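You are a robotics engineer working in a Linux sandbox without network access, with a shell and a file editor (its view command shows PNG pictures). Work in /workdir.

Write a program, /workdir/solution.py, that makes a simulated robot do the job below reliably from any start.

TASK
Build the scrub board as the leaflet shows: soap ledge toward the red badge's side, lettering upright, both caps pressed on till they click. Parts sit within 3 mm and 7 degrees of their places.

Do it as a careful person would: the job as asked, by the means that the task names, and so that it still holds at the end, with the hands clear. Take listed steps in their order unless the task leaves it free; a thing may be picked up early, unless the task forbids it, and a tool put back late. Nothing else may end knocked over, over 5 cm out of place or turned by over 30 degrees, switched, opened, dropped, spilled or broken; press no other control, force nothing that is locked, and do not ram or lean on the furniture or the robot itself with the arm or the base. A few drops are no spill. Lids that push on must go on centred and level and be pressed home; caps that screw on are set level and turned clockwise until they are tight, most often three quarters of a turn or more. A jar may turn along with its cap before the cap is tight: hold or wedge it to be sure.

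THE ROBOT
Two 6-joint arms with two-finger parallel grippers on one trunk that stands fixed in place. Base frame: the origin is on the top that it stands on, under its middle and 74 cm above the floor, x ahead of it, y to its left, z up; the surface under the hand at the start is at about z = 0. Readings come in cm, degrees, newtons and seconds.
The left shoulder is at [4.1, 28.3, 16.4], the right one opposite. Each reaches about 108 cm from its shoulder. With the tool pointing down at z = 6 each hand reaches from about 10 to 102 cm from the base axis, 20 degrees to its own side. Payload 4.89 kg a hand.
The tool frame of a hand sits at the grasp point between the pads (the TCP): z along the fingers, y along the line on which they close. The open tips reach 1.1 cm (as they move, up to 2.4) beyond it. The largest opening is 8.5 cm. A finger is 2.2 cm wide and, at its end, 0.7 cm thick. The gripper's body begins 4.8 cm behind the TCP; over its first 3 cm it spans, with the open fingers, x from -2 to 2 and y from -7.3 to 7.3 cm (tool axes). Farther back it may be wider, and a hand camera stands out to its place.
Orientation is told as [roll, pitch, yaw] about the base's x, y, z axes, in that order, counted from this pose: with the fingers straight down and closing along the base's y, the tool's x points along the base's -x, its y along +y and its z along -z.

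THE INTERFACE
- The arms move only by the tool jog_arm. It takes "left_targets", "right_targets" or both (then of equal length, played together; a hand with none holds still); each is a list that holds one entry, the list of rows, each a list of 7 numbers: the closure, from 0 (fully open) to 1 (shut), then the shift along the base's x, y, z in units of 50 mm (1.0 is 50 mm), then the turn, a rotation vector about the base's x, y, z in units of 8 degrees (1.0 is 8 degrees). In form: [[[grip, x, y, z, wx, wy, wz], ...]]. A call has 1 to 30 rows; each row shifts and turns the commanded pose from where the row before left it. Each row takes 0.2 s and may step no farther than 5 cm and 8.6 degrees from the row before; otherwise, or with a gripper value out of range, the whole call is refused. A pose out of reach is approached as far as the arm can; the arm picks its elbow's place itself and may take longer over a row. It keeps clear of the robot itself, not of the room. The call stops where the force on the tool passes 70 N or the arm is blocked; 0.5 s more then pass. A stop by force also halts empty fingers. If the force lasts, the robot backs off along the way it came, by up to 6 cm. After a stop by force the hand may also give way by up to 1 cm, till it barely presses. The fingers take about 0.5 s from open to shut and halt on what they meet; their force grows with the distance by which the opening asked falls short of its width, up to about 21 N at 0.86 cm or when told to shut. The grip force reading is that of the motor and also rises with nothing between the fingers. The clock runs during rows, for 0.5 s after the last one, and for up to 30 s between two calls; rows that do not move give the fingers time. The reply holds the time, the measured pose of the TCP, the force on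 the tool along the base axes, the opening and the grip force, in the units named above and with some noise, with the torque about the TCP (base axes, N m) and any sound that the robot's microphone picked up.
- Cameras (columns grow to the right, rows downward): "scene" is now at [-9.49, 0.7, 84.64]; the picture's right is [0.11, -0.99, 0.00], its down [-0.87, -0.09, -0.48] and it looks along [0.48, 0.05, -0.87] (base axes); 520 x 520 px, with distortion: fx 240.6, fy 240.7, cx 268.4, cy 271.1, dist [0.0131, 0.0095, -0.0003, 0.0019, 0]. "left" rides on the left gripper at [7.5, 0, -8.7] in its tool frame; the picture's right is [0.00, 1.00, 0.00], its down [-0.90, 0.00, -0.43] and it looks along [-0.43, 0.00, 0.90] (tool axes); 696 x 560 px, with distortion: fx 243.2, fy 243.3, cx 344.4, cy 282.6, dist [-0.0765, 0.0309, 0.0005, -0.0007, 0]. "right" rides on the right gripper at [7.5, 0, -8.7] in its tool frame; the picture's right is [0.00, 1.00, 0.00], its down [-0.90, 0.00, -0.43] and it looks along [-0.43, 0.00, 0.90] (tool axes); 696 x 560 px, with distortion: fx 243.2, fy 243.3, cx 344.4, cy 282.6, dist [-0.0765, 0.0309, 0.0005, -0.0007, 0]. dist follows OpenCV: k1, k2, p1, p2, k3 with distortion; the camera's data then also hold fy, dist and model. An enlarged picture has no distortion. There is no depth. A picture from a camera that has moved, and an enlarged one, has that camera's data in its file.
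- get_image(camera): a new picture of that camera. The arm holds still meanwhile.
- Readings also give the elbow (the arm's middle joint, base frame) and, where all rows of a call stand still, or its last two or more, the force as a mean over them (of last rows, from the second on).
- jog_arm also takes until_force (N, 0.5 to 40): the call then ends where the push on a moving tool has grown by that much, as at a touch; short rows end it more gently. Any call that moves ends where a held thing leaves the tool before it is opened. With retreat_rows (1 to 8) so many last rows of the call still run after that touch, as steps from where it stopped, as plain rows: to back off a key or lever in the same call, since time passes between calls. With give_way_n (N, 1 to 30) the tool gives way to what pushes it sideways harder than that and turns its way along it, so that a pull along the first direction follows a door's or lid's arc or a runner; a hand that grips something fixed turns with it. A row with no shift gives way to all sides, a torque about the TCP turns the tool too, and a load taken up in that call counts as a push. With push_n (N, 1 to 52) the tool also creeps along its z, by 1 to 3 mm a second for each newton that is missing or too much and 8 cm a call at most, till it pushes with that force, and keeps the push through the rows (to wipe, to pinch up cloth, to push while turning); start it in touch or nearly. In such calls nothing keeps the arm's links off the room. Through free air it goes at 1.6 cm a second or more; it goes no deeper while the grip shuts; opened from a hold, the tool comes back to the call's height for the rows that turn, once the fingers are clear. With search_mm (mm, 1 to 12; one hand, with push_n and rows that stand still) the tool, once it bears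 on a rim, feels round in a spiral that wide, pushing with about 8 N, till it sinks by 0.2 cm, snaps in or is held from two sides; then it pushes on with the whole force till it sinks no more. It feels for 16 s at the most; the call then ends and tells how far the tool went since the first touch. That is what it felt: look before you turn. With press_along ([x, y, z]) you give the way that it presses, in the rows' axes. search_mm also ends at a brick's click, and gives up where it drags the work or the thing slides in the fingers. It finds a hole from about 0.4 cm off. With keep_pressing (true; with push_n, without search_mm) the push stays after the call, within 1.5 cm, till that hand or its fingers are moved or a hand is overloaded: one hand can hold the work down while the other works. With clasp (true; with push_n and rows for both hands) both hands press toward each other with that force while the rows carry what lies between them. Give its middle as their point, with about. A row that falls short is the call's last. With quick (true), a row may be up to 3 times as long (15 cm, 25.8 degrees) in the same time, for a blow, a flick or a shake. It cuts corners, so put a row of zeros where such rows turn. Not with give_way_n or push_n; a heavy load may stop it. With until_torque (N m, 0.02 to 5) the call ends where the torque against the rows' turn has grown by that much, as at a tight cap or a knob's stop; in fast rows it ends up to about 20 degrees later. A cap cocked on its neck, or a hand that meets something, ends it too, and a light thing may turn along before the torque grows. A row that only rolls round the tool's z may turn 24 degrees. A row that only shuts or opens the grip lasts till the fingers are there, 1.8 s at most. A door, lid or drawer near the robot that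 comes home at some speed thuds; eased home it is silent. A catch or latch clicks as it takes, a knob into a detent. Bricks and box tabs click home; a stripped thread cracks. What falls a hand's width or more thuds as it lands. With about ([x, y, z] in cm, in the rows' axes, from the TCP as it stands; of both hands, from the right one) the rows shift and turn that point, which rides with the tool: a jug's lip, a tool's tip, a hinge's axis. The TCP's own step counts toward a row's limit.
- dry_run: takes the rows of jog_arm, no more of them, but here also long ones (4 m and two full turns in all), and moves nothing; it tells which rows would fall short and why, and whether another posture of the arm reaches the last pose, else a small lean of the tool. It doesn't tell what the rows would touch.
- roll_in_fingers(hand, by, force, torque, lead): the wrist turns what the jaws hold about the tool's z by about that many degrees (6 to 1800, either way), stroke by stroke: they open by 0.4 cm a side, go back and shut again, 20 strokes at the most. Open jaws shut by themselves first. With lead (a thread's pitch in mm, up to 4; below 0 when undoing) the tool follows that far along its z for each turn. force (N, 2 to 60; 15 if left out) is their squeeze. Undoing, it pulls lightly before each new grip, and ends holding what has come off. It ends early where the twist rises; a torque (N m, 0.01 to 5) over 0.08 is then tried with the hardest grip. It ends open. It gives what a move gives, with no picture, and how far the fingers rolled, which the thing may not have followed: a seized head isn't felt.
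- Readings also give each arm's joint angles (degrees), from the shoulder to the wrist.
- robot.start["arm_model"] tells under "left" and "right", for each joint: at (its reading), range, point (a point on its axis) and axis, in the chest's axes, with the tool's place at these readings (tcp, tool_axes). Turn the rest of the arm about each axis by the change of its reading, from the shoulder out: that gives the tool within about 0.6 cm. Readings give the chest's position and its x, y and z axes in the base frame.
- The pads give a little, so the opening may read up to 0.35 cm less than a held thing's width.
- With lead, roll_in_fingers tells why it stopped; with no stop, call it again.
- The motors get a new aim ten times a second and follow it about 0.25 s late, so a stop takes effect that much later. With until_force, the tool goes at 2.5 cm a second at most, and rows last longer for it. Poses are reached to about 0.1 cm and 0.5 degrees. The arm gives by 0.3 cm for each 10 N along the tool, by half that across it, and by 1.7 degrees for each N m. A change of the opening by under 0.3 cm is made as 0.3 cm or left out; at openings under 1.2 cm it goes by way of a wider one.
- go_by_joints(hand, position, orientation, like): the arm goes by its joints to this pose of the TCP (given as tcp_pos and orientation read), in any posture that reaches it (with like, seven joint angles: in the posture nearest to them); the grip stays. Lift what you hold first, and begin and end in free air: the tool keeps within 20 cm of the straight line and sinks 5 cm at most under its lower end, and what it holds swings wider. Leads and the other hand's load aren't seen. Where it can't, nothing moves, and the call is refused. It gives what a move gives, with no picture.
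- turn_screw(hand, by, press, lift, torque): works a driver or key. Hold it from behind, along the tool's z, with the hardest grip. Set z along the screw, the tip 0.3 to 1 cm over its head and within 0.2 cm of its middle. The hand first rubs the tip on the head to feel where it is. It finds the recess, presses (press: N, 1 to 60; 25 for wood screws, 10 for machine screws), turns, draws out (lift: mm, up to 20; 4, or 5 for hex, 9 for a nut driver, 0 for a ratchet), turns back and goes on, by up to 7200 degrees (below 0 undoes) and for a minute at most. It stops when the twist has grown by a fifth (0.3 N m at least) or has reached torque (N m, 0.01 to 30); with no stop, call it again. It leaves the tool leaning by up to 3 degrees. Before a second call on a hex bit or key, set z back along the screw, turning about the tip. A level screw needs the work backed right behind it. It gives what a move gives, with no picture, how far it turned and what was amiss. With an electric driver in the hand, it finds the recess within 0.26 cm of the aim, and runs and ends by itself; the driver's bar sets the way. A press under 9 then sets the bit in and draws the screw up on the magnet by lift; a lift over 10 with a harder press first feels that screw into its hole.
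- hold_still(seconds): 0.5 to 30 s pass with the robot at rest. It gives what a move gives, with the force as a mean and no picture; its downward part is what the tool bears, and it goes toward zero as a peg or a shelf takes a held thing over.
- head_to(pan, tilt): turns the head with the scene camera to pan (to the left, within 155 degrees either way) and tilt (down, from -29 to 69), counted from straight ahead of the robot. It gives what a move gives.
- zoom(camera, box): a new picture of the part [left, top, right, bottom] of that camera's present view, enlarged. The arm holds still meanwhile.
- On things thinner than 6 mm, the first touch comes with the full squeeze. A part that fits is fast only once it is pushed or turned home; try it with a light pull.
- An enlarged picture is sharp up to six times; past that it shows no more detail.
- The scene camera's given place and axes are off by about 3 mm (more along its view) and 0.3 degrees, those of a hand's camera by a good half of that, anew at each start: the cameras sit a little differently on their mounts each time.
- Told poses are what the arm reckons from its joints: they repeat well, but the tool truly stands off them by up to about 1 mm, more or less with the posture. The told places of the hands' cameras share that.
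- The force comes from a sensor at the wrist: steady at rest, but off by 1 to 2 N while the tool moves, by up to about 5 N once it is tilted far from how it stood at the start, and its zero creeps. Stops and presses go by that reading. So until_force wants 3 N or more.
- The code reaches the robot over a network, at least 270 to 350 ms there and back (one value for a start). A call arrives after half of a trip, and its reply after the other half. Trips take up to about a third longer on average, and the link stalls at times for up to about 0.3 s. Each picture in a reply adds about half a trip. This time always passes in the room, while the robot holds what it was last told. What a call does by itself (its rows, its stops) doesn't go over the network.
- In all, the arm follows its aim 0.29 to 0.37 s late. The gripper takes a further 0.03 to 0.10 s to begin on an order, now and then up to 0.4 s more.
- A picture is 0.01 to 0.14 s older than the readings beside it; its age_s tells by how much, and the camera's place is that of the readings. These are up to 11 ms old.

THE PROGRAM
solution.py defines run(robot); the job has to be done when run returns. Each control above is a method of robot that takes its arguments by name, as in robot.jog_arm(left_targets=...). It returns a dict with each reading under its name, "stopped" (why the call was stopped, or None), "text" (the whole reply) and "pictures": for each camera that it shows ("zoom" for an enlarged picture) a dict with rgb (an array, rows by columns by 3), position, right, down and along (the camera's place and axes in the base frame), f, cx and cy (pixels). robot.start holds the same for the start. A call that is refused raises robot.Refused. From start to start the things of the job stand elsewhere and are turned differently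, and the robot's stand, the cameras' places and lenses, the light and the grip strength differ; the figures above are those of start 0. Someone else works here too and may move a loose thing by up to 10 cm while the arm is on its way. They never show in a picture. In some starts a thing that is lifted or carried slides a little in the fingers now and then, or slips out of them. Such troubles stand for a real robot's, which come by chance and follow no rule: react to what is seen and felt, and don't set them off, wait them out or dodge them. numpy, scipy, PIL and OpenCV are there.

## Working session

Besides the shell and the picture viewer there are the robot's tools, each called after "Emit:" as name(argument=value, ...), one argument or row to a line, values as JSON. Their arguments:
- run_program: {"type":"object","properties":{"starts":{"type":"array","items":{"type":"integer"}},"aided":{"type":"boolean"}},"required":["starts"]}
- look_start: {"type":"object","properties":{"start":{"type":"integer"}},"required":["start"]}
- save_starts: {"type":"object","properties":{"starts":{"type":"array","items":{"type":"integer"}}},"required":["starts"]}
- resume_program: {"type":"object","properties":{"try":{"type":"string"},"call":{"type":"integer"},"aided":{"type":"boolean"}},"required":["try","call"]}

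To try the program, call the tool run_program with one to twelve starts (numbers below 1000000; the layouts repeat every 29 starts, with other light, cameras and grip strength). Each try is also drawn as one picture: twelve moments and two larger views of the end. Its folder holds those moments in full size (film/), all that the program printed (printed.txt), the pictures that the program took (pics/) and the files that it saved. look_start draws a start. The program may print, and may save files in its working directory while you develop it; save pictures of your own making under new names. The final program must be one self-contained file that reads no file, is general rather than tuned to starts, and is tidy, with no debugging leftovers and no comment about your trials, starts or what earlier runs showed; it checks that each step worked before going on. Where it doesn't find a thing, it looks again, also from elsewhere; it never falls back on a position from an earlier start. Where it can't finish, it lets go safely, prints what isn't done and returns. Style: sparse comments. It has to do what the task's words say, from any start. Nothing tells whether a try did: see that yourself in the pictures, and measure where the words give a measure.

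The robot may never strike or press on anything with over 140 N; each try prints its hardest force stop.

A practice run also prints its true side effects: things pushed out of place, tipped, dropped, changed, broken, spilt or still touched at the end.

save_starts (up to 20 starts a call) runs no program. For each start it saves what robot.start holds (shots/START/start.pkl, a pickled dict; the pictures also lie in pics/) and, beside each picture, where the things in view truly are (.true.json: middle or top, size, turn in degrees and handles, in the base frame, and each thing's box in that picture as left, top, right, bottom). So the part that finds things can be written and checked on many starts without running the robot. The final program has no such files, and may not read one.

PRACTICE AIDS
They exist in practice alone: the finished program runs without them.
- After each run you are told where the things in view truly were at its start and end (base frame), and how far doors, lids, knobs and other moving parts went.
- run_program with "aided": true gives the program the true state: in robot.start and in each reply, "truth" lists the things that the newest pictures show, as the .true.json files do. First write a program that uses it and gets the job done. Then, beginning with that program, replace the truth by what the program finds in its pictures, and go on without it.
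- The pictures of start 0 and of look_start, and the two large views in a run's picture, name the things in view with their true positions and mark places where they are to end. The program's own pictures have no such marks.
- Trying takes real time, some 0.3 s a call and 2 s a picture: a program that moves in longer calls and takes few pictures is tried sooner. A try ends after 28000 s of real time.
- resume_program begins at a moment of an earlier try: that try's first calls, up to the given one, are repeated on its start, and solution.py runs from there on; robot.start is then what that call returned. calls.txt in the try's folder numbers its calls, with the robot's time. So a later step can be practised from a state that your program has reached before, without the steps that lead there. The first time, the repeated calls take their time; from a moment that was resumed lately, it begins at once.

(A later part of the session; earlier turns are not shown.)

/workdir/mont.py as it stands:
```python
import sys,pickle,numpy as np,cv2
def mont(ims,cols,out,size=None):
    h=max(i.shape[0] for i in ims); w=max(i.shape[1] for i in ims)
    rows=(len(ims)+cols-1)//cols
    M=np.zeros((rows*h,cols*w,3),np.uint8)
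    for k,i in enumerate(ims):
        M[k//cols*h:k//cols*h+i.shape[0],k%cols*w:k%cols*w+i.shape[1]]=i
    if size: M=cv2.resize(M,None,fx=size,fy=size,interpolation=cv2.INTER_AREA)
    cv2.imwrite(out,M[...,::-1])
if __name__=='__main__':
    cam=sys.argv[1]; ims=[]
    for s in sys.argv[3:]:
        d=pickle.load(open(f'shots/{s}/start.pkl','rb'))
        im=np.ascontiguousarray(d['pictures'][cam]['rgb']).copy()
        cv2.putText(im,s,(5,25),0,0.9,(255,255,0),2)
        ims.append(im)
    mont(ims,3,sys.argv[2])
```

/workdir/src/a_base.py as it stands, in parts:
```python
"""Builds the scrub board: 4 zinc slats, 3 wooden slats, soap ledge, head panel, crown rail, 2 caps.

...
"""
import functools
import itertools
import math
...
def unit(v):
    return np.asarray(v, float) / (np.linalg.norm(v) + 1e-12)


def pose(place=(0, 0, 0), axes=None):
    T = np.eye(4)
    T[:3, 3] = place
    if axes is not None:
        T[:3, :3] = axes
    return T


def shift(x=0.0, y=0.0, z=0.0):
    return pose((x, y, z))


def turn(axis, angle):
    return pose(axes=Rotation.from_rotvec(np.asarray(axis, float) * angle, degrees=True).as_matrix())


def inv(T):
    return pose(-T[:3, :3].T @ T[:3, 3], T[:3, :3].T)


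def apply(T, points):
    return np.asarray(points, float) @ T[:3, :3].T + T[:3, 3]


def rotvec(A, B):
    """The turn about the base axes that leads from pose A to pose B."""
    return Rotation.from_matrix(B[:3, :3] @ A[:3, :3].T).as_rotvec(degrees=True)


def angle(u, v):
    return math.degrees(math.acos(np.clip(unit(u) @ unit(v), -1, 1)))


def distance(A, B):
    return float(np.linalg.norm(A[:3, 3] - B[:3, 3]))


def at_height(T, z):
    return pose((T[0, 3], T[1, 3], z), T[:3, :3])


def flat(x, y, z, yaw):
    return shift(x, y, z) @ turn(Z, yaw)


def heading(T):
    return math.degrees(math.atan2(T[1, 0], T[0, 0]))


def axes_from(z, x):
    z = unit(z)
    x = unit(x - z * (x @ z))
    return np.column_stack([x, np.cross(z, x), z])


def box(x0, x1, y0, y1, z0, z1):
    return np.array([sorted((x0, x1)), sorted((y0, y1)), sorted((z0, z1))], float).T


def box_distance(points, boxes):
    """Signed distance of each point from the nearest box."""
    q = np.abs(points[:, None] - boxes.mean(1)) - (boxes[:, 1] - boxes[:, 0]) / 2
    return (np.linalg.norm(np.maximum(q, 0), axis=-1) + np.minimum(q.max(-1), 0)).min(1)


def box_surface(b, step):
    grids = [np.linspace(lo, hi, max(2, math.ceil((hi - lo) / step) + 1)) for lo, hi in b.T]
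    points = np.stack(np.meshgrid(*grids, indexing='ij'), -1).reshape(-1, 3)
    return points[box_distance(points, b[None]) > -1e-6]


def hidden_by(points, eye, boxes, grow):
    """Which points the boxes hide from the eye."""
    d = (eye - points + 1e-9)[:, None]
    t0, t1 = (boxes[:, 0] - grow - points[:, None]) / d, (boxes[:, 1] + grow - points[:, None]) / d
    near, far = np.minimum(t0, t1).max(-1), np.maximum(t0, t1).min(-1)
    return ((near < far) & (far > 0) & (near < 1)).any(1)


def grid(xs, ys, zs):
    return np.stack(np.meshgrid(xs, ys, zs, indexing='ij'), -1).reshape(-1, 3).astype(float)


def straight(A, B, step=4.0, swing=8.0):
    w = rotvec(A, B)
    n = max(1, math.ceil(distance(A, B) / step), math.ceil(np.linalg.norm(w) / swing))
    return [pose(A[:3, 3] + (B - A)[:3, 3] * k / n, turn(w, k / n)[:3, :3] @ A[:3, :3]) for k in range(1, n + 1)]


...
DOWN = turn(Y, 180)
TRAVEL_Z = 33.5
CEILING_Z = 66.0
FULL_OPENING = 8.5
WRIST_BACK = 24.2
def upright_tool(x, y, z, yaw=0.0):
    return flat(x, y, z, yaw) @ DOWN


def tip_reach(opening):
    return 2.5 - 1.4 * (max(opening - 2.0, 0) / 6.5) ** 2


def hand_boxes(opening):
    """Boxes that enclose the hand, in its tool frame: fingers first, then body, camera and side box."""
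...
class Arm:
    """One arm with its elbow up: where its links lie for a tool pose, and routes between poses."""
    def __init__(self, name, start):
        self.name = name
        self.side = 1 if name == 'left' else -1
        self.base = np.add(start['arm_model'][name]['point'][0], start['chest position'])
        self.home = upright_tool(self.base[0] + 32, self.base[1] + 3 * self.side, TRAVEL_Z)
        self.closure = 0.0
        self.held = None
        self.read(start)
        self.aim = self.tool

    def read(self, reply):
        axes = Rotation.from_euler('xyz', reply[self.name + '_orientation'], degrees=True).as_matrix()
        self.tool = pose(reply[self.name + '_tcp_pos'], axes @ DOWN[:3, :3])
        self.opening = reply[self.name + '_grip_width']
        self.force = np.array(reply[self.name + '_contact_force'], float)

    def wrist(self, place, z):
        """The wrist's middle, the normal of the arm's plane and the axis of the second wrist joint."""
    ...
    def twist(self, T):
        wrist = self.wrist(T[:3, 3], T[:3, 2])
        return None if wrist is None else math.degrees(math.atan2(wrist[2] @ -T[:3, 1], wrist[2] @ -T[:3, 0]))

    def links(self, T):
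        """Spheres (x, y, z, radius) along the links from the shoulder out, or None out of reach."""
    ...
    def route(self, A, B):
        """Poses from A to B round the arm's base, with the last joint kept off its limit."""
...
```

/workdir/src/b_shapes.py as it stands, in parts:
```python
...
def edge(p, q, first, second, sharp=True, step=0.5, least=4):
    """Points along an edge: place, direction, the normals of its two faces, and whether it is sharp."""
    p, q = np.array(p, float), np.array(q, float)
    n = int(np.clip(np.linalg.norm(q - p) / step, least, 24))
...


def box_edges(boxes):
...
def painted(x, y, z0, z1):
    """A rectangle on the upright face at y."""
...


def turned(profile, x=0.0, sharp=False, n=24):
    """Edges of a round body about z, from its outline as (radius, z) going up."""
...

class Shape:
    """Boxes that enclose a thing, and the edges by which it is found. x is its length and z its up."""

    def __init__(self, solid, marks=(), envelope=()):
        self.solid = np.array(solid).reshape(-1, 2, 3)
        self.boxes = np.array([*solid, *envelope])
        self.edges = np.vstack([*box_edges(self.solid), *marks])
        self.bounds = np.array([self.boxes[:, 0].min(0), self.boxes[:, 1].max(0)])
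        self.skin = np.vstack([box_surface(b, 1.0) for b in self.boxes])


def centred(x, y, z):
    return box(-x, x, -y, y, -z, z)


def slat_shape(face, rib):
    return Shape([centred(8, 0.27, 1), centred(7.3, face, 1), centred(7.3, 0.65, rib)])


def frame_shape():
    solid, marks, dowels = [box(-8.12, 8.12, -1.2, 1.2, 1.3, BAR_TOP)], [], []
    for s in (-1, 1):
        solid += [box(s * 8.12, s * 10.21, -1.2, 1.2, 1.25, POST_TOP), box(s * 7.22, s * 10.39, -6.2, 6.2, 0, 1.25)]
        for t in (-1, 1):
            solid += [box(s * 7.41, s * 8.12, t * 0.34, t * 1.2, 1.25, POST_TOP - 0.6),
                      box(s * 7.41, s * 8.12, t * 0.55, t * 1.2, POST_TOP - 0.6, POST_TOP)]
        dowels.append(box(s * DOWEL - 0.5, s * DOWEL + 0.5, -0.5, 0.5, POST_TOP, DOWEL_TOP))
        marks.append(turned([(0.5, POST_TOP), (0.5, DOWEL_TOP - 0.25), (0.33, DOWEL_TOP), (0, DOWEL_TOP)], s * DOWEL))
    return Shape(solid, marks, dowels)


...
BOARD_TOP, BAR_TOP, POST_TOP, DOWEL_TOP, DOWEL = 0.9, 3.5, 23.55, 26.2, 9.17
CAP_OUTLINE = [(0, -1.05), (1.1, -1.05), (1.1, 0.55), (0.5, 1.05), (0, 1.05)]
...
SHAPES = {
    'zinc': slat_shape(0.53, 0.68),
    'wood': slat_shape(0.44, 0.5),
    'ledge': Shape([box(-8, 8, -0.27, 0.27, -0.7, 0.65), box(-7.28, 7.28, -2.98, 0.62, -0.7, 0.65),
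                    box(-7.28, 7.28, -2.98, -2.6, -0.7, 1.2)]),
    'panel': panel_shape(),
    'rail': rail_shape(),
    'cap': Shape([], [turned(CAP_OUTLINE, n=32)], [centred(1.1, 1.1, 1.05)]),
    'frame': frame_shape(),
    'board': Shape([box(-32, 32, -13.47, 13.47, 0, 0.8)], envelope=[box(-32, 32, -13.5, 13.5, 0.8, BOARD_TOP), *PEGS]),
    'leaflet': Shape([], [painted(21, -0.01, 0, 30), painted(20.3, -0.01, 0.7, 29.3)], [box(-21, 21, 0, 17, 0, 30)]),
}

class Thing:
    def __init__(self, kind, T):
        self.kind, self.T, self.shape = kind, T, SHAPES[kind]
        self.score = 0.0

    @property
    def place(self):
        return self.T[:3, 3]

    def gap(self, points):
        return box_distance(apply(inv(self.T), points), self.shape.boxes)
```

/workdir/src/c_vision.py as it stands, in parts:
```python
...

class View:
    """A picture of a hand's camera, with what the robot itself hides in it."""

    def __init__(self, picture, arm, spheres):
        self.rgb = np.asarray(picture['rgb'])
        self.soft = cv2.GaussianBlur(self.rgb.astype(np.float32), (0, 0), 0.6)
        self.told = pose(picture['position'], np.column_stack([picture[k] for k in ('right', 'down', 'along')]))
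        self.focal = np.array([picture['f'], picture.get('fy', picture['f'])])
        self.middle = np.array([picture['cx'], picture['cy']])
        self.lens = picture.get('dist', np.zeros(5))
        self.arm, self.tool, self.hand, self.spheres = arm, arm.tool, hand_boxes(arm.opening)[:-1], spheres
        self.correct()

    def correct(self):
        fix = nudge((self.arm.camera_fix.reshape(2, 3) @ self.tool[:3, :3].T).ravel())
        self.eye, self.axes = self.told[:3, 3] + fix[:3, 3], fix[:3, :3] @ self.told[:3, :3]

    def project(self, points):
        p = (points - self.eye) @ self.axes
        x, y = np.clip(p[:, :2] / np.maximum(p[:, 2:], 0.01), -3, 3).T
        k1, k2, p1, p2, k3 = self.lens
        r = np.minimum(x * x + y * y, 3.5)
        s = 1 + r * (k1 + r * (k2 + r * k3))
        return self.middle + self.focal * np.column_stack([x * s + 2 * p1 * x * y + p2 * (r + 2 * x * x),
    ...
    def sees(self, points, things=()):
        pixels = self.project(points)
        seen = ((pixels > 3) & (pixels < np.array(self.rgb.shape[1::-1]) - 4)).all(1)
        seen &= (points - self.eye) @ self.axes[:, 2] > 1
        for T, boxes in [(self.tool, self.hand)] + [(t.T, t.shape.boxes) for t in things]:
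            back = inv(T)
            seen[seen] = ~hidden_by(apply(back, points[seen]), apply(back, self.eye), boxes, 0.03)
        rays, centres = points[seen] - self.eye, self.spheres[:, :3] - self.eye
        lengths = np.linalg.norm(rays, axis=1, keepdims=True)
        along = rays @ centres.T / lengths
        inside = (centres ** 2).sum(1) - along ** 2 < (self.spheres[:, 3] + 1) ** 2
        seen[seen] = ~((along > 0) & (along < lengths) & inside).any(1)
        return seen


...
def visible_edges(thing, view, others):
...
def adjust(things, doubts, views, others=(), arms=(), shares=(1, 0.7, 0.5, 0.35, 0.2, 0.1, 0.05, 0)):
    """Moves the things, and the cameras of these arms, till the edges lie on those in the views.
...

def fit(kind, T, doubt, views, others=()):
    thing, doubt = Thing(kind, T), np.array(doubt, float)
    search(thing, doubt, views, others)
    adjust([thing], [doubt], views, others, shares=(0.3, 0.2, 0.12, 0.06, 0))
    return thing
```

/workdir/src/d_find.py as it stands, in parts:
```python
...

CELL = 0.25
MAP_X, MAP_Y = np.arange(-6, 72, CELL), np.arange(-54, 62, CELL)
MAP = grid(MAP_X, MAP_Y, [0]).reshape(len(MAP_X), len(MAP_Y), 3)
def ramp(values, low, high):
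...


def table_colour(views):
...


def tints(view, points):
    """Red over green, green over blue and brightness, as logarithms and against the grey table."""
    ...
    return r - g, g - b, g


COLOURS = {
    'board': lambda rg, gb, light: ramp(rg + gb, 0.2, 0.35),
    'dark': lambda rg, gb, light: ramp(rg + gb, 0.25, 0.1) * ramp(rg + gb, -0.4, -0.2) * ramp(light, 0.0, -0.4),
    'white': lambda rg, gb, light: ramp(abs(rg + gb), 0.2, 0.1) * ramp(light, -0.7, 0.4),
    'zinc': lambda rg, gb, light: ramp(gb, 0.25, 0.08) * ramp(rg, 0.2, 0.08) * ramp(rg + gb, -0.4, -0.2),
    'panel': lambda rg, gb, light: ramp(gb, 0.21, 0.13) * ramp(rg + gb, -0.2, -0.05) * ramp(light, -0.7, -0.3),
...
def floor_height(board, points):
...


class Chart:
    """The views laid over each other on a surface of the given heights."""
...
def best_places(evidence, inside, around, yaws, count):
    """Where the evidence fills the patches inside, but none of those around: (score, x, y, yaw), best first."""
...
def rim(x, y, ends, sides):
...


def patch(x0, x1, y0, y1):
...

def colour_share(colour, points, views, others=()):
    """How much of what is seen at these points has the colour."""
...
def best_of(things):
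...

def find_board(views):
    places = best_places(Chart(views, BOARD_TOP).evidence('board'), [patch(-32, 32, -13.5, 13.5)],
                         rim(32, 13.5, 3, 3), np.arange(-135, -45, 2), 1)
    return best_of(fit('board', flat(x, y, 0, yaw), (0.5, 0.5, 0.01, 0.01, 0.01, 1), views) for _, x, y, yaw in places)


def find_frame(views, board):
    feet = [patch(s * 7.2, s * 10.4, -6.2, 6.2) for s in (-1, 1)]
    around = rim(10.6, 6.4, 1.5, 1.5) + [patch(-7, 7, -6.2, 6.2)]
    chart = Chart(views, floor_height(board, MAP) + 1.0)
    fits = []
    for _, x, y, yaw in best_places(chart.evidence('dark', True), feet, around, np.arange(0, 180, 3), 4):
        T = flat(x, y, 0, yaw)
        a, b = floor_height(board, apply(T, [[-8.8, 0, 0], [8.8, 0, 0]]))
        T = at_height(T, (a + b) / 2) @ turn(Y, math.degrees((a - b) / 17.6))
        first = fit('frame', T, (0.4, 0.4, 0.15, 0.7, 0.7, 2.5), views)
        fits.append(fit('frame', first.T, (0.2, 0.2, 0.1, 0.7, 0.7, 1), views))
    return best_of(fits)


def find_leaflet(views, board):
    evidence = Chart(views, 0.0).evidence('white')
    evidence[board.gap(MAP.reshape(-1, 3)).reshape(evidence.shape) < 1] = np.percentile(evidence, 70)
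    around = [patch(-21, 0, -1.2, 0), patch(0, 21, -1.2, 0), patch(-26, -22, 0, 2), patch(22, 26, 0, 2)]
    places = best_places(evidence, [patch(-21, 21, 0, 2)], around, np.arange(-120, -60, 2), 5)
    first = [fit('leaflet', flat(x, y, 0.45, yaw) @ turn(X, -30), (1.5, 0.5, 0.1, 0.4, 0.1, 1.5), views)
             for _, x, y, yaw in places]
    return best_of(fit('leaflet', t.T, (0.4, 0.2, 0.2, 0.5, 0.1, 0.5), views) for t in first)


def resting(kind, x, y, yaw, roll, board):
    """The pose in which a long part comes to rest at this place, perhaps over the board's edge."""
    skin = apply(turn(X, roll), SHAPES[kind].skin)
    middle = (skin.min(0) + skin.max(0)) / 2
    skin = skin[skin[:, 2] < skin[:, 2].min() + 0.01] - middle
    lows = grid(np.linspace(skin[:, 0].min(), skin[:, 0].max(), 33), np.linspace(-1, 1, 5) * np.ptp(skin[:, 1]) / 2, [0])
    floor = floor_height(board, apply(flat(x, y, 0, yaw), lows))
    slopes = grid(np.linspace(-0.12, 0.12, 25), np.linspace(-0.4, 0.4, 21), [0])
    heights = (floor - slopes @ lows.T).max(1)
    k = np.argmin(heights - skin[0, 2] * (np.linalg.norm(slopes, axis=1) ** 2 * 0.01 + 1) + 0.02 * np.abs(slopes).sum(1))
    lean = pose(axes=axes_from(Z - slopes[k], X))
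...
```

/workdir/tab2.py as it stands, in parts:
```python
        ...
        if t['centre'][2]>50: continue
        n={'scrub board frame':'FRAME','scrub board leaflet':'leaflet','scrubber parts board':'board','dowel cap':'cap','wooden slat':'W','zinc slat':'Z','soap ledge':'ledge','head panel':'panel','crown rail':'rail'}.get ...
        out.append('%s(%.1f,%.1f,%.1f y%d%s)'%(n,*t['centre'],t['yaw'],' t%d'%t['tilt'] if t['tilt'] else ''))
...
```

```bash
cd /workdir; python3 -c "
import cv2,numpy as np
from mont import mont
ims=[cv2.imread('runs/007_start0/%s.png'%n)[...,::-1] for n in ('inw0','inw0_0','low0','after1')]
mont(ims,2,'tmp/a.png')"
```

```text
(no output)
```

View /workdir/tmp/a.png

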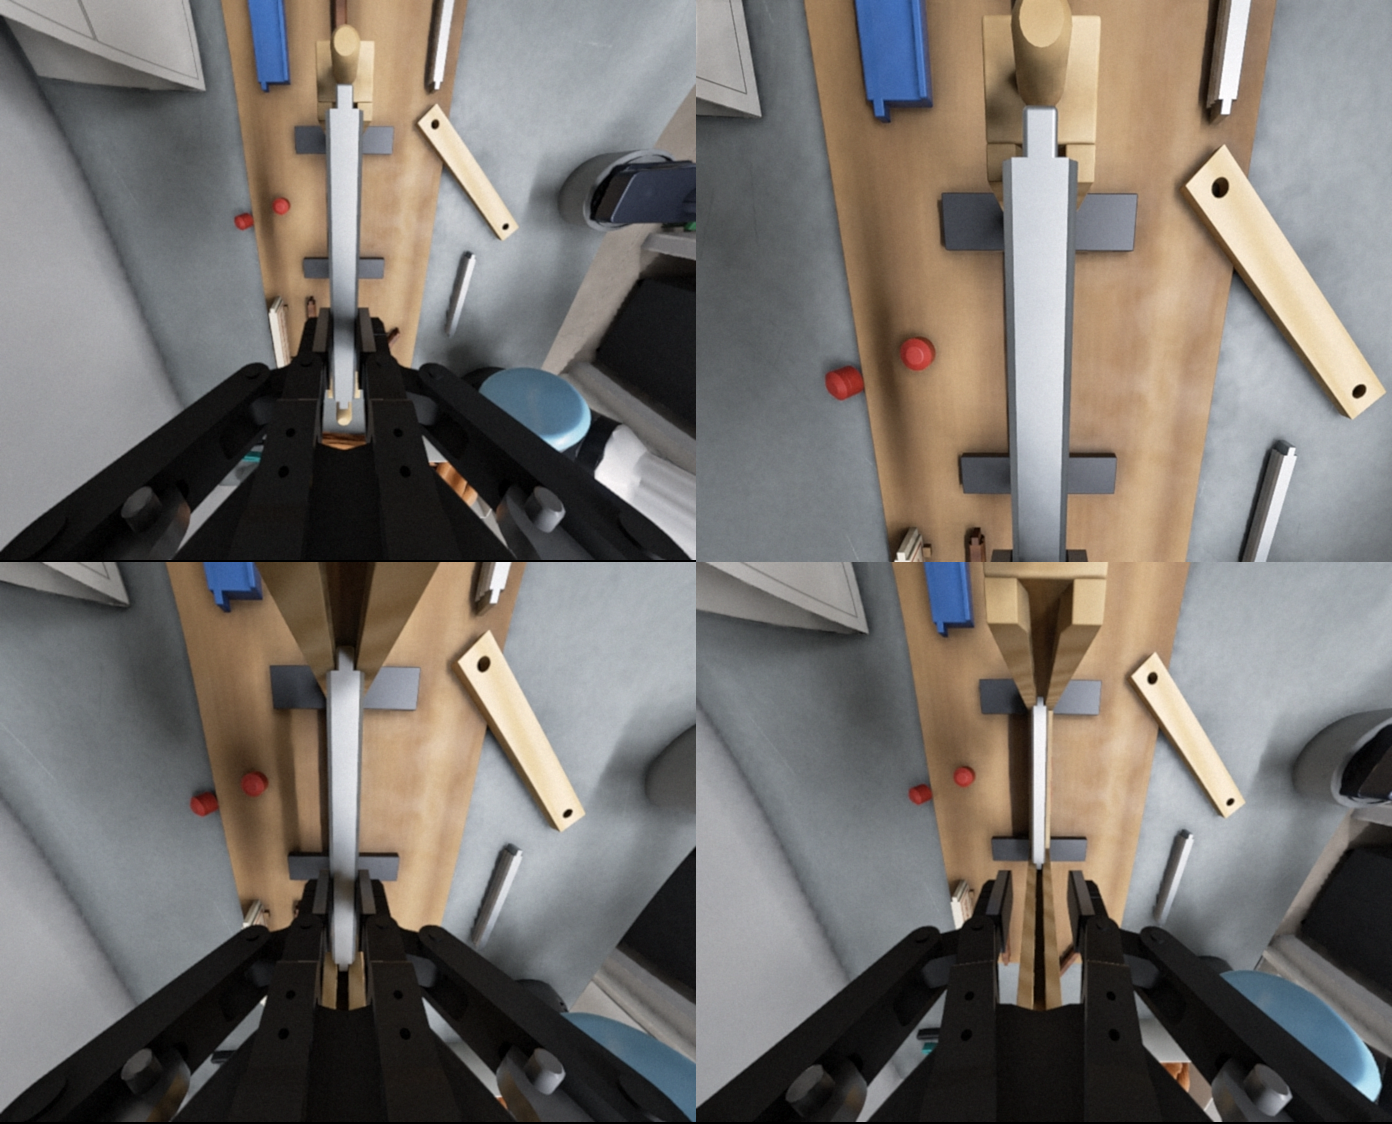

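```bash
cd /workdir; df -h . | tail -1; cp -r src tmp/src_old; python3 - <<'E'
import re
def sub(f,a,b,n=1):
    s=open(f).read(); assert s.count(a)>=1,(f,a); open(f,'w').write(s.replace(a,b) if n==0 else s.replace(a,b,n))
A='src/a_base.py'
sub(A,"import functools\n","import collections\nimport functools\n")
sub(A,"CEILING_Z = 66.0\n","")
sub(A,"""        self.closure = 0.0
        self.held = None
        self.read(start)
        self.aim = self.tool
""","""        self.closure, self.held, self.spheres = 0.0, None, self.links(self.home)
        self.read(start)
        self.aim = self.tool
        self.picture = start['pictures'][name]
        self.mount = inv(self.tool) @ camera_pose(self.picture)
        self.camera_fix, self.grey = np.zeros(6), None
""")
sub(A,"""        self.force = np.array(reply[self.name + '_contact_force'], float)
""","""        links = self.links(self.tool)
        if links is not None:
            self.spheres = links

    def load(self):
        return self.held.at(self.tool @ self.held.T)
""")
sub(A,"""def tip_reach(opening):""","""def camera_pose(picture):
    return pose(picture['position'], np.column_stack([picture[k] for k in ('right', 'down', 'along')]))


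def tip_reach(opening):""")
B='src/b_shapes.py'
s=open(B).read()
i=s.index('class Shape:'); j=s.index('def centred')
s=s[:i]+'''class Shape:
    """Boxes that enclose a thing, and the edges by which it is found. x is its length and z its up."""

    def __init__(self, solid=(), marks=(), envelope=(), filling=()):
        self.drawn, self.marks = np.reshape(solid, (-1, 2, 3)), marks
        self.solid = np.reshape([*solid, *filling], (-1, 2, 3))
        self.boxes = np.array([*self.solid, *envelope])
        self.bounds = np.array([self.boxes[:, 0].min(0), self.boxes[:, 1].max(0)])

    @functools.cached_property
    def edges(self):
        return np.vstack([*box_edges(self.drawn), *self.marks])

    @functools.cached_property
    def skin(self):
        points = np.vstack([box_surface(b, 0.8) for b in self.boxes])
        return points[box_distance(points, self.boxes) > -0.05]


@functools.cache
def hand_shape(opening):
    return Shape(envelope=hand_boxes(opening))


'''+s[j:]
s=s.replace('''def frame_shape():
''','''@functools.cache
def frame_shape(steps_done):
''').replace('''    return Shape(solid, marks, dowels)
''','''    filling = [b + seat for kind, seat in STEPS[:steps_done] for b in SHAPES[kind].boxes]
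    return Shape(solid, marks, dowels, filling)
''').replace("    'frame': frame_shape(),\n","")
s=s.replace("'cap': Shape([], [turned(CAP_OUTLINE, n=32)], [centred(1.1, 1.1, 1.05)]),","'cap': Shape(marks=[turned(CAP_OUTLINE, n=32)], envelope=[centred(1.1, 1.1, 1.05)]),")
s=s.replace("'leaflet': Shape([], [painted(21, -0.01, 0, 30), painted(20.3, -0.01, 0.7, 29.3)], [box(-21, 21, 0, 17, 0, 30)]),","'leaflet': Shape(marks=[painted(21, -0.01, 0, 30)], envelope=[box(-21, 21, 0, 17, 0, 30)]),")
i=s.index('class Thing:')
s=s[:i].rstrip()+'''

# The leaflet's steps, with each part's seat in the frame. The badge is on the frame's -y side.
STEPS = [*(('zinc', (0, 0, z)) for z in (4.5, 6.5, 8.5, 10.5)), *(('wood', (0, 0, z)) for z in (12.5, 14.5, 16.5)),
         ('ledge', (0, 0, 18.2)), ('panel', (0, 0, 21.05)), ('rail', (0, 0, 24.25)),
         ('cap', (DOWEL, 0, 26.0)), ('cap', (-DOWEL, 0, 26.0))]


class Thing:
    def __init__(self, kind, T, shape=None):
        self.kind, self.T, self.shape, self.score = kind, T, shape or SHAPES[kind], 0.0

    def at(self, T):
        return Thing(self.kind, T, self.shape)

    @property
    def place(self):
        return apply(self.T, self.shape.bounds.mean(0))

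    @property
    def corners(self):
        return apply(self.T, grid(*self.shape.bounds.T))

    def gap(self, points):
        return box_distance(apply(inv(self.T), points), self.shape.boxes)

    def is_clear_of(self, points, margin):
        local = apply(inv(self.T), points)
        near = box_distance(local, self.shape.bounds[None]) < margin
        return not near.any() or (box_distance(local[near], self.shape.boxes) >= np.broadcast_to(margin, near.shape)[near]).all()
'''
open(B,'w').write(s)
C='src/c_vision.py'
s=open(C).read()
i=s.index('class View:'); j=s.index('    def correct(self):')
s=s[:i]+'''class View:
    """A picture of a hand's camera, or one that is only planned, with the robot's parts that hide things in it."""

    def __init__(self, picture, told, arm, tool, blockers, spheres):
        self.rgb, self.told = np.asarray(picture['rgb']), told
        self.focal = np.array([picture['f'], picture.get('fy', picture['f'])])
        self.middle = np.array([picture['cx'], picture['cy']])
        self.lens = picture.get('dist', np.zeros(5))
        self.arm, self.tool, self.blockers, self.spheres = arm, tool, blockers, spheres
        self.correct()

    @functools.cached_property
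    def soft(self):
        return cv2.GaussianBlur(self.rgb.astype(np.float32), (0, 0), 0.6)

'''+s[j:]
s=s.replace('''        for T, boxes in [(self.tool, self.hand)] + [(t.T, t.shape.boxes) for t in things]:
            back = inv(T)
            seen[seen] = ~hidden_by(apply(back, points[seen]), apply(back, self.eye), boxes, 0.03)
''','''        for thing in (*self.blockers, *things):
            back = inv(thing.T)
            seen[seen] = ~hidden_by(apply(back, points[seen]), apply(back, self.eye), thing.shape.boxes, 0.03)
''')
s=s.replace('''def fit(kind, T, doubt, views, others=()):
    thing, doubt = Thing(kind, T), np.array(doubt, float)
''','''def fit(guess, doubt, views, others=()):
    thing, doubt = guess.at(guess.T), np.array(doubt, float)
''')
open(C,'w').write(s)
E
python3 - <<'E'
import pickle
d=pickle.load(open('/workdir/shots/0/start.pkl','rb')); print(d.keys()); print({k:v for k,v in d['pictures']['left'].items() if k!='rgb'})
for s in range(0,29,3):
    d=pickle.load(open(f'/workdir/shots/{s}/start.pkl','rb')); print(s,d['arm_model']['left']['point'][0],d['chest position'],d['left_tcp_pos'],d['right_tcp_pos'], d['left_orientation'])
print(d['arm_model']['left']['range'])
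p=pickle.load(open('/workdir/runs/007_start0/inw0_0.pkl','rb')); print({k:v for k,v in p.items() if k!='rgb'})
E
sed -n 1,12p runs/007_start0/calls.txt | cut -c1-200; grep -n "zoom" runs/007_start0/calls.txt | head -3
```

```text
/dev/vda        252G  2.0G   80G   3% /
dict_keys(['stopped', 'text', 'time_s', 'left_tcp_pos', 'left_orientation', 'left_contact_force', 'left_ft_torque', 'left_grip_width', 'left_grip_force', 'left_joint angles', 'left_elbow', 'right_tcp_pos', 'right_orientation', 'right_contact_force', 'right_ft_torque', 'right_grip_width', 'right_grip_force', 'right_joint angles', 'right_elbow', 'chest position', 'chest axes', 'head pan, tilt', 'pictures', 'arm_model'])
{'position': array([33.75, 23.56, 51.29]), 'right': array([ 0.e+00,  1.e+00, -3.e-04]), 'down': array([9.017e-01, 1.000e-04, 4.325e-01]), 'along': array([ 4.325e-01, -3.000e-04, -9.017e-01]), 'f': 243.2, 'cx': 344.4, 'cy': 282.6, 'fy': 243.3, 'dist': array([-0.0765,  0.0309,  0.0005, -0.0007,  0.    ]), 'model': 'radial', 'age_s': 0.031}
0 [6.0, 42.0, 0.0] [0.01, -0.0, 16.41] [41.24, 23.55, 42.52] [37.68, -9.46, 42.75] [0.0, -0.1, 0.0]
3 [6.0, 42.0, 0.0] [-0.01, 0.0, 16.39] [38.54, 27.67, 42.24] [38.24, -6.65, 38.41] [0.0, 0.0, 0.0]
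6 [6.0, 42.0, 0.0] [-0.02, -0.0, 16.4] [33.35, 33.78, 39.19] [38.31, -6.36, 35.59] [0.0, 0.1, 0.0]
9 [6.0, 42.0, 0.0] [-0.0, 0.0, 16.4] [59.26, 44.41, 32.41] [38.61, -4.42, 41.64] [0.0, 0.0, 0.0]
12 [6.0, 42.0, 0.0] [-0.0, 0.0, 16.39] [46.27, 38.82, 32.92] [38.33, -6.18, 40.69] [0.0, -0.1, 0.0]
15 [6.0, 42.0, 0.0] [-0.01, -0.01, 16.41] [39.67, 26.08, 37.44] [53.23, -17.79, 33.43] [0.0, 0.0, 0.0]
18 [6.0, 42.0, 0.0] [0.0, 0.01, 16.4] [54.51, 54.8, 33.16] [55.83, -5.36, 33.69] [0.0, 0.0, 0.0]
21 [6.0, 42.0, 0.0] [0.0, 0.01, 16.41] [57.61, 41.25, 34.32] [55.66, -7.03, 30.38] [0.0, -0.1, 0.1]
24 [6.0, 42.0, 0.0] [-0.01, 0.0, 16.41] [33.12, 20.32, 40.21] [53.94, -15.42, 30.34] [0.0, -0.1, 0.0]
27 [6.0, 42.0, 0.0] [0.01, -0.0, 16.41] [58.61, 37.02, 34.37] [53.02, -18.3, 34.38] [0.0, 0.0, 0.0]
[[-170.0, 170.0], [-95.0, 112.0], [0.0, 0.0], [2.0, 164.0], [-66.0, 273.0], [-170.0, 170.0], [-175.0, 175.0]]
{'position': array([37.15, -2.22, 37.08]), 'right': array([-1.0e+00,  4.0e-04, -1.7e-03]), 'down': array([-4.000e-04,  9.024e-01,  4.309e-01]), 'along': array([ 0.0017,  0.4309, -0.9024]), 'f': 465.3, 'cx': 343.8, 'cy': 501.7, 'age_s': 0.028}
1 1.9 s jog_arm
2 5.2 s jog_arm
3 6.4 s jog_arm
4 7.5 s jog_arm
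5 8.7 s jog_arm
6 9.9 s jog_arm
7 11.1 s jog_arm
8 12.2 s jog_arm
9 13.4 s jog_arm
10 14.6 s jog_arm
11 15.8 s jog_arm
12 16.9 s jog_arm
21:21 26.5 s zoom
30:30 38.6 s zoom
32:32 39.5 s zoom
```

```bash
cd /workdir; python3 - <<'E'
D='src/d_find.py'
s=open(D).read()
i=s.index('def find_board(views):')
s=s[:i]+'''def find_board(views):
    places = best_places(Chart(views, BOARD_TOP).evidence('board'), [patch(-32, 32, -13.5, 13.5)],
                         rim(32, 13.5, 3, 3), np.arange(-135, -45, 2), 1)
    return best_of(fit(Thing('board', flat(x, y, 0, yaw)), (0.5, 0.5, 0.01, 0.01, 0.01, 1), views)
                   for _, x, y, yaw in places)


def find_frame(shape, views, board):
    """Finds the frame by its dark feet. Which side has the badge is left open."""
    feet = [patch(s * 7.2, s * 10.4, -6.2, 6.2) for s in (-1, 1)]
    around = rim(10.6, 6.4, 1.5, 1.5) + [patch(-7, 7, -6.2, 6.2)]
    chart = Chart(views, floor_height(board, MAP) + 1.0)
    fits = []
    for _, x, y, yaw in best_places(chart.evidence('dark', True), feet, around, np.arange(0, 180, 3), 4):
        T = flat(x, y, 0, yaw)
        a, b = floor_height(board, apply(T, [[-8.8, 0, 0], [8.8, 0, 0]]))
        T = at_height(T, (a + b) / 2) @ turn(Y, math.degrees((a - b) / 17.6))
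        first = fit(Thing('frame', T, shape), (0.4, 0.4, 0.15, 0.7, 0.7, 2.5), views)
        fits.append(fit(first, (0.2, 0.2, 0.1, 0.7, 0.7, 1), views))
    return best_of(fits)


def badge_side(frame, views):
    """Above 0 where the red badge is on the frame's -y side, below 0 where it is on the other."""
    faces = [apply(frame.T, grid(np.linspace(-2.7, 2.7, 19), [y], [2.0, 2.4, 2.8])) for y in (-1.26, 1.26)]
    front, back = (colour_share('cap', points, views, [frame]) for points in faces)
    return front - back


def find_leaflet(views, board):
    evidence = Chart(views, 0.0).evidence('white')
    evidence[board.gap(MAP.reshape(-1, 3)).reshape(evidence.shape) < 1] = np.percentile(evidence, 70)
    around = [patch(-21, 0, -1.2, 0), patch(0, 21, -1.2, 0), patch(-26, -22, 0, 2), patch(22, 26, 0, 2)]
    places = best_places(evidence, [patch(-21, 21, 0, 2)], around, np.arange(-120, -60, 2), 5)
    first = [fit(Thing('leaflet', flat(x, y, 0.45, yaw) @ turn(X, -30)), (1.5, 0.5, 0.1, 0.4, 0.1, 1.5), views)
             for _, x, y, yaw in places]
    return best_of(fit(t, (0.4, 0.2, 0.2, 0.5, 0.1, 0.5), views) for t in first)


def resting(kind, x, y, yaw, roll, board):
    """A long part as it comes to rest at this place, perhaps over the board's edge."""
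    skin = apply(turn(X, roll), SHAPES[kind].skin)
    middle = (skin.min(0) + skin.max(0)) / 2
    skin = skin[skin[:, 2] < skin[:, 2].min() + 0.01] - middle
    lows = grid(np.linspace(skin[:, 0].min(), skin[:, 0].max(), 33), np.linspace(-1, 1, 5) * np.ptp(skin[:, 1]) / 2, [0])
    floor = floor_height(board, apply(flat(x, y, 0, yaw), lows))
    slopes = grid(np.linspace(-0.12, 0.12, 25), np.linspace(-0.4, 0.4, 21), [0])
    heights = (floor - slopes @ lows.T).max(1)
    k = np.argmin(heights + 0.02 * np.abs(slopes).sum(1))
    lean = pose(axes=axes_from(Z - slopes[k], X))
    return Thing(kind, flat(x, y, heights[k], yaw) @ lean @ shift(0, -middle[1], -middle[2] - skin[0, 2]) @ turn(X, roll))


# For each way that a long part can lie: its width and half height on the chart, and its rolls about its length.
LIES = {
    'zinc': [(1.8, 1.1, (0, 90))],
    'wood': [(1.8, 1.1, (0, 90))],
    'ledge': [(3.6, 1.1, (0, 180, 90, -90))],
    'panel': [(2.2, 2.6, (0,)), (4.4, 1.1, (90,))],
    'rail': [(3.0, 1.1, (0, 90))],
}


def body_points(thing):
    reach = max(thing.shape.bounds[1, 0] - 1.5, 0.4)
    return thing.place + np.outer(np.linspace(-reach, reach, 15), thing.T[:3, 0])


def nearest_views(views, place, others, count=4):
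    points = np.array(place) + grid([-3, 0, 3], [-3, 0, 3], [0])
    worth = [v.sees(points, others).sum() * v.focal[0] / np.linalg.norm(v.eye - place) ** 2 for v in views]
    return [views[i] for i in np.argsort(worth)[::-1][:count] if worth[i] > 0]


def fit_bar(kind, x, y, yaw, rolls, views, board, others):
    """The best fit of a long part near this place: at rest on the table or board, or else leaning on something."""
    tries = []
    for roll, flip in itertools.product(rolls, (0, 180) if kind == 'ledge' else (0,)):
        free = fit(resting(kind, x, y, yaw + flip, roll, board), (0.7, 0.35, 0.35, 4, 1, 2), views, others)
        free = fit(free, (0.25, 0.15, 0.2, 5, 1, 0.7), views, others)
        free.score -= 0.04
        still = resting(kind, *free.place[:2], heading(free.T), roll, board)
        tries += [free, fit(still, (0.2, 0.15, 0.08, 0.3, 0.2, 0.5), views, others)]
    thing = best_of(tries)
    thing.score *= ramp(colour_share(kind, body_points(thing), views, others), 0.1, 0.5)
    return thing


def find_bars(kind, count, views, board, others, charts):
    """Likely places of the long parts of one kind, best first."""
    half, places, found = SHAPES[kind].bounds[1, 0], [], []
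    for width, height, rolls in LIES[kind]:
        evidence = charts(height).evidence(kind, kind not in ('wood', 'ledge')) * free_cells(others)
        inside = [patch(-half + 0.3, half - 0.3, -width / 2, width / 2)]
        around = rim(half + 0.4, width / 2 + 0.3, 3, 1)
        places += [(*p, rolls) for p in best_places(evidence, inside, around, np.arange(0, 180, 4), count + 7)]
    for _, x, y, yaw, rolls in sorted(places, reverse=True):
        if sum(t.score > SURE for t in distinct(found)) < count:
            found.append(fit_bar(kind, x, y, yaw, rolls, nearest_views(views, (x, y, 1), others), board, others))
    return [t for t in distinct(found) if t.score > 0.25]


def free_cells(things):
    coarse = MAP[1::2, 1::2].reshape(-1, 3) + 1.5 * Z
    free = np.min([t.gap(coarse) for t in things], 0).reshape(len(MAP_X) // 2, -1) > 0.7
    return np.kron(free, np.ones((2, 2), 'f'))


def distinct(things):
    things = sorted(things, key=lambda t: -t.score)
    return [t for i, t in enumerate(things) if all(o.gap(body_points(t)).mean() > 0.7 for o in things[:i])]


def find_caps(views, others, charts):
    """Red spots of a cap's size, best first."""
    evidence = charts(1.1).evidence('cap') * free_cells(others)
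    caps = []
    for score, x, y, _ in best_places(evidence, [patch(-0.8, 0.8, -0.8, 0.8)], rim(1.8, 1.8, 1, 1), [0], 4):
        caps.append(Thing('cap', shift(x, y, 1.5)))
        caps[-1].score = score
    return [t for t in distinct(caps) if t.score > 0.25]


def fit_cap(place, views, board, others):
    """The best fit of a cap near this place: upright, on its side, on its bevel or upside down."""
    nearby, rays = place + grid(*[np.linspace(-2, 2, 21)] * 2, np.linspace(-1, 1, 11)), []
    red = np.prod([np.where(v.sees(nearby, others), COLOURS['cap'](*tints(v, nearby)), 1) for v in views], 0)
    if red.sum() < 100:
        return Thing('cap', pose(place))
    middle, tries = red @ nearby / red.sum(), []
    for tilt, yaw in [(0, 0), (180, 0), *itertools.product((30, 90, 140), range(0, 360, 45))]:
        thing = Thing('cap', flat(*middle, yaw) @ turn(Y, tilt))
        adjust([thing], [(0.25, 0.25, 0.25, 12, 12, 0.01)], views, others)
        tries.append(thing)
    return best_of(tries)


def lettering_up(panel, views, others):
    """Above 0 where the lettering reads upright along the panel's z, below 0 where it is upside down."""
    blanks = np.vstack([grid([-0.4, -0.3, -0.2, 0.93, 1.03, 1.13], [-0.66], np.linspace(-0.4, 0.4, 7)),
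                        grid([-2.55, -2.43, -2.3, -1.75, -1.63, -1.5], [-0.66], np.linspace(-0.15, 0.4, 7))])
    total = 0.0
    for view, face in itertools.product(views, (panel.T, panel.T @ turn(Z, 180))):
        clear, inked = apply(face, blanks), apply(face @ turn(Y, 180), blanks)
        seen = view.sees(clear, [panel, *others]) & view.sees(inked, [panel, *others])
        if seen.any():
            total += (tints(view, clear[seen])[2] - tints(view, inked[seen])[2]).sum() / len(blanks)
    return total
'''
s=s.replace("CELL = 0.25\n","SURE = 0.62\nCELL = 0.25\n").replace("np.linspace(-1, 1, 11)), []","np.linspace(-1, 1, 11))").replace("nearby, rays = ","nearby = ")
open(D,'w').write(s)
E
cat > src/e_room.py <<'E'


# ---------------------------------------------------------------- planning

Grasp = collections.namedtuple('Grasp', 'T width cost')
BACK_OFF = shift(z=-6)
LONGEST_SLIDE = 9.6
TABLE = Thing('table', pose(), Shape(envelope=[box(-60, 140, -140, 140, -20, 0)]))
FIXTURES = Thing('fixtures', pose(), Shape(envelope=[
    box(-14, 9, -3, 3, 0, 12.5), box(-6.5, 6.5, -4.5, 4.5, 0, 10), box(-4.5, 4.5, -6.5, 6.5, 0, 10),
    box(-20, 3, -3, 3, 0, 25), box(-20, -1, -3, 3, 25, 70),
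    box(42, 140, -140, 140, 66.5, 90), box(14, 140, 53, 140, 0, 16)]))


def lean(T):
    return angle(T[:3, 2], -Z)


@functools.cache
def grasps_of(kind):
    """The ways to hold a part, as tool poses in the part's frame, the handiest first."""
    grasps = []
    if kind == 'cap':
        for yaw, pitch in itertools.product(range(0, 360, 15), range(-180, 180, 15)):
            tilt = math.radians(min(abs(pitch) % 90, -abs(pitch) % 90) if abs(pitch) < 45 else 45)
            depth = min(0.55, (0.9 - 1.1 * math.sin(tilt)) / math.cos(tilt))
            T = turn(Z, yaw) @ turn(Y, pitch) @ DOWN @ shift(z=depth - tip_reach(2.2))
            grasps.append(Grasp(T, 2.2, abs(pitch) / 10))
        return sorted(grasps, key=lambda g: g.cost)
    for roll, yaw in itertools.product((0, 90, 180, -90), (0, 180)):
        side = turn(X, roll) @ turn(Z, yaw)
        corners = apply(inv(side), Thing(kind, pose()).corners)
        (_, y0, z0), (_, y1, z1) = corners.min(0), corners.max(0)
        wanted = (2.3, 3.0, 1.6, 0, -2.3, -3.0, 4.5, -4.5) if roll % 180 == 0 else (-3.0, 3.0, -4.5, 4.5, 0)
        for (rank, offset), pitch in itertools.product(enumerate(wanted), (0, 10, -10, 20, -20, 30, -30)):
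            tips = z0 + 0.32 + 0.45 * max(z1 - z0 - 1.7, 0) + 1.1 * math.sin(math.radians(abs(pitch)))
            T = side @ shift(offset, (y0 + y1) / 2, tips) @ turn(Y, pitch) @ DOWN @ shift(z=-tip_reach(y1 - y0))
            grasps.append(Grasp(T, y1 - y0, rank / 2 + abs(pitch) / 7))
    return sorted(grasps, key=lambda g: g.cost)


def same_looks(kind):
    """The turns that leave a part as it was."""
    if kind == 'cap':
        return [turn(Z, a) for a in range(0, 360, 30)]
    return [pose(), turn(Z, 180), turn(X, 180), turn(Y, 180)][:{'ledge': 1, 'panel': 2}.get(kind, 4)]


def entry_height(kind, seat):
    """How far above its seat a part is just clear of the frame."""
    top = DOWEL_TOP if kind in ('rail', 'cap') else POST_TOP
    return top + 0.7 - seat[2] - SHAPES[kind].bounds[0, 2]


class Room:
    """What is known of the things on the table, and the free ways between them."""

    def __init__(self, start):
        self.arms = [Arm(name, start) for name in ('left', 'right')]
        self.board = self.frame = self.leaflet = None
        self.loose = []

    def other(self, arm):
        return self.arms[arm is self.arms[0]]

    def things(self, but=None):
        return [t for t in (self.frame, self.leaflet, *self.loose) if t and t is not but]

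    def hand(self, T, opening):
        return Thing('hand', T, hand_shape(round(opening, 1)))

    def view(self, arm, T, picture=None):
        other, links = self.other(arm), arm.links(T)
        blockers = [Thing('hand', T, Shape(envelope=hand_boxes(arm.opening)[:-1])), self.hand(other.tool, other.opening)]
        spheres = np.vstack([(arm.spheres if links is None else links)[:-15], other.spheres])
        told = T @ arm.mount if picture is None else camera_pose(picture)
        return View(picture or arm.picture, told, arm, T, [*blockers, FIXTURES], spheres)

    def is_free(self, arm, T, opening, margin=0.8, but=None, load=None, rival=None):
        """Whether the arm fits at this pose. The other arm is at the rival's pose and opening, or where it is now."""
        other, links = self.other(arm), arm.links(T)
        rival_links = other.spheres if rival is None else other.links(rival[0])
        if links is None or rival_links is None:
            return False
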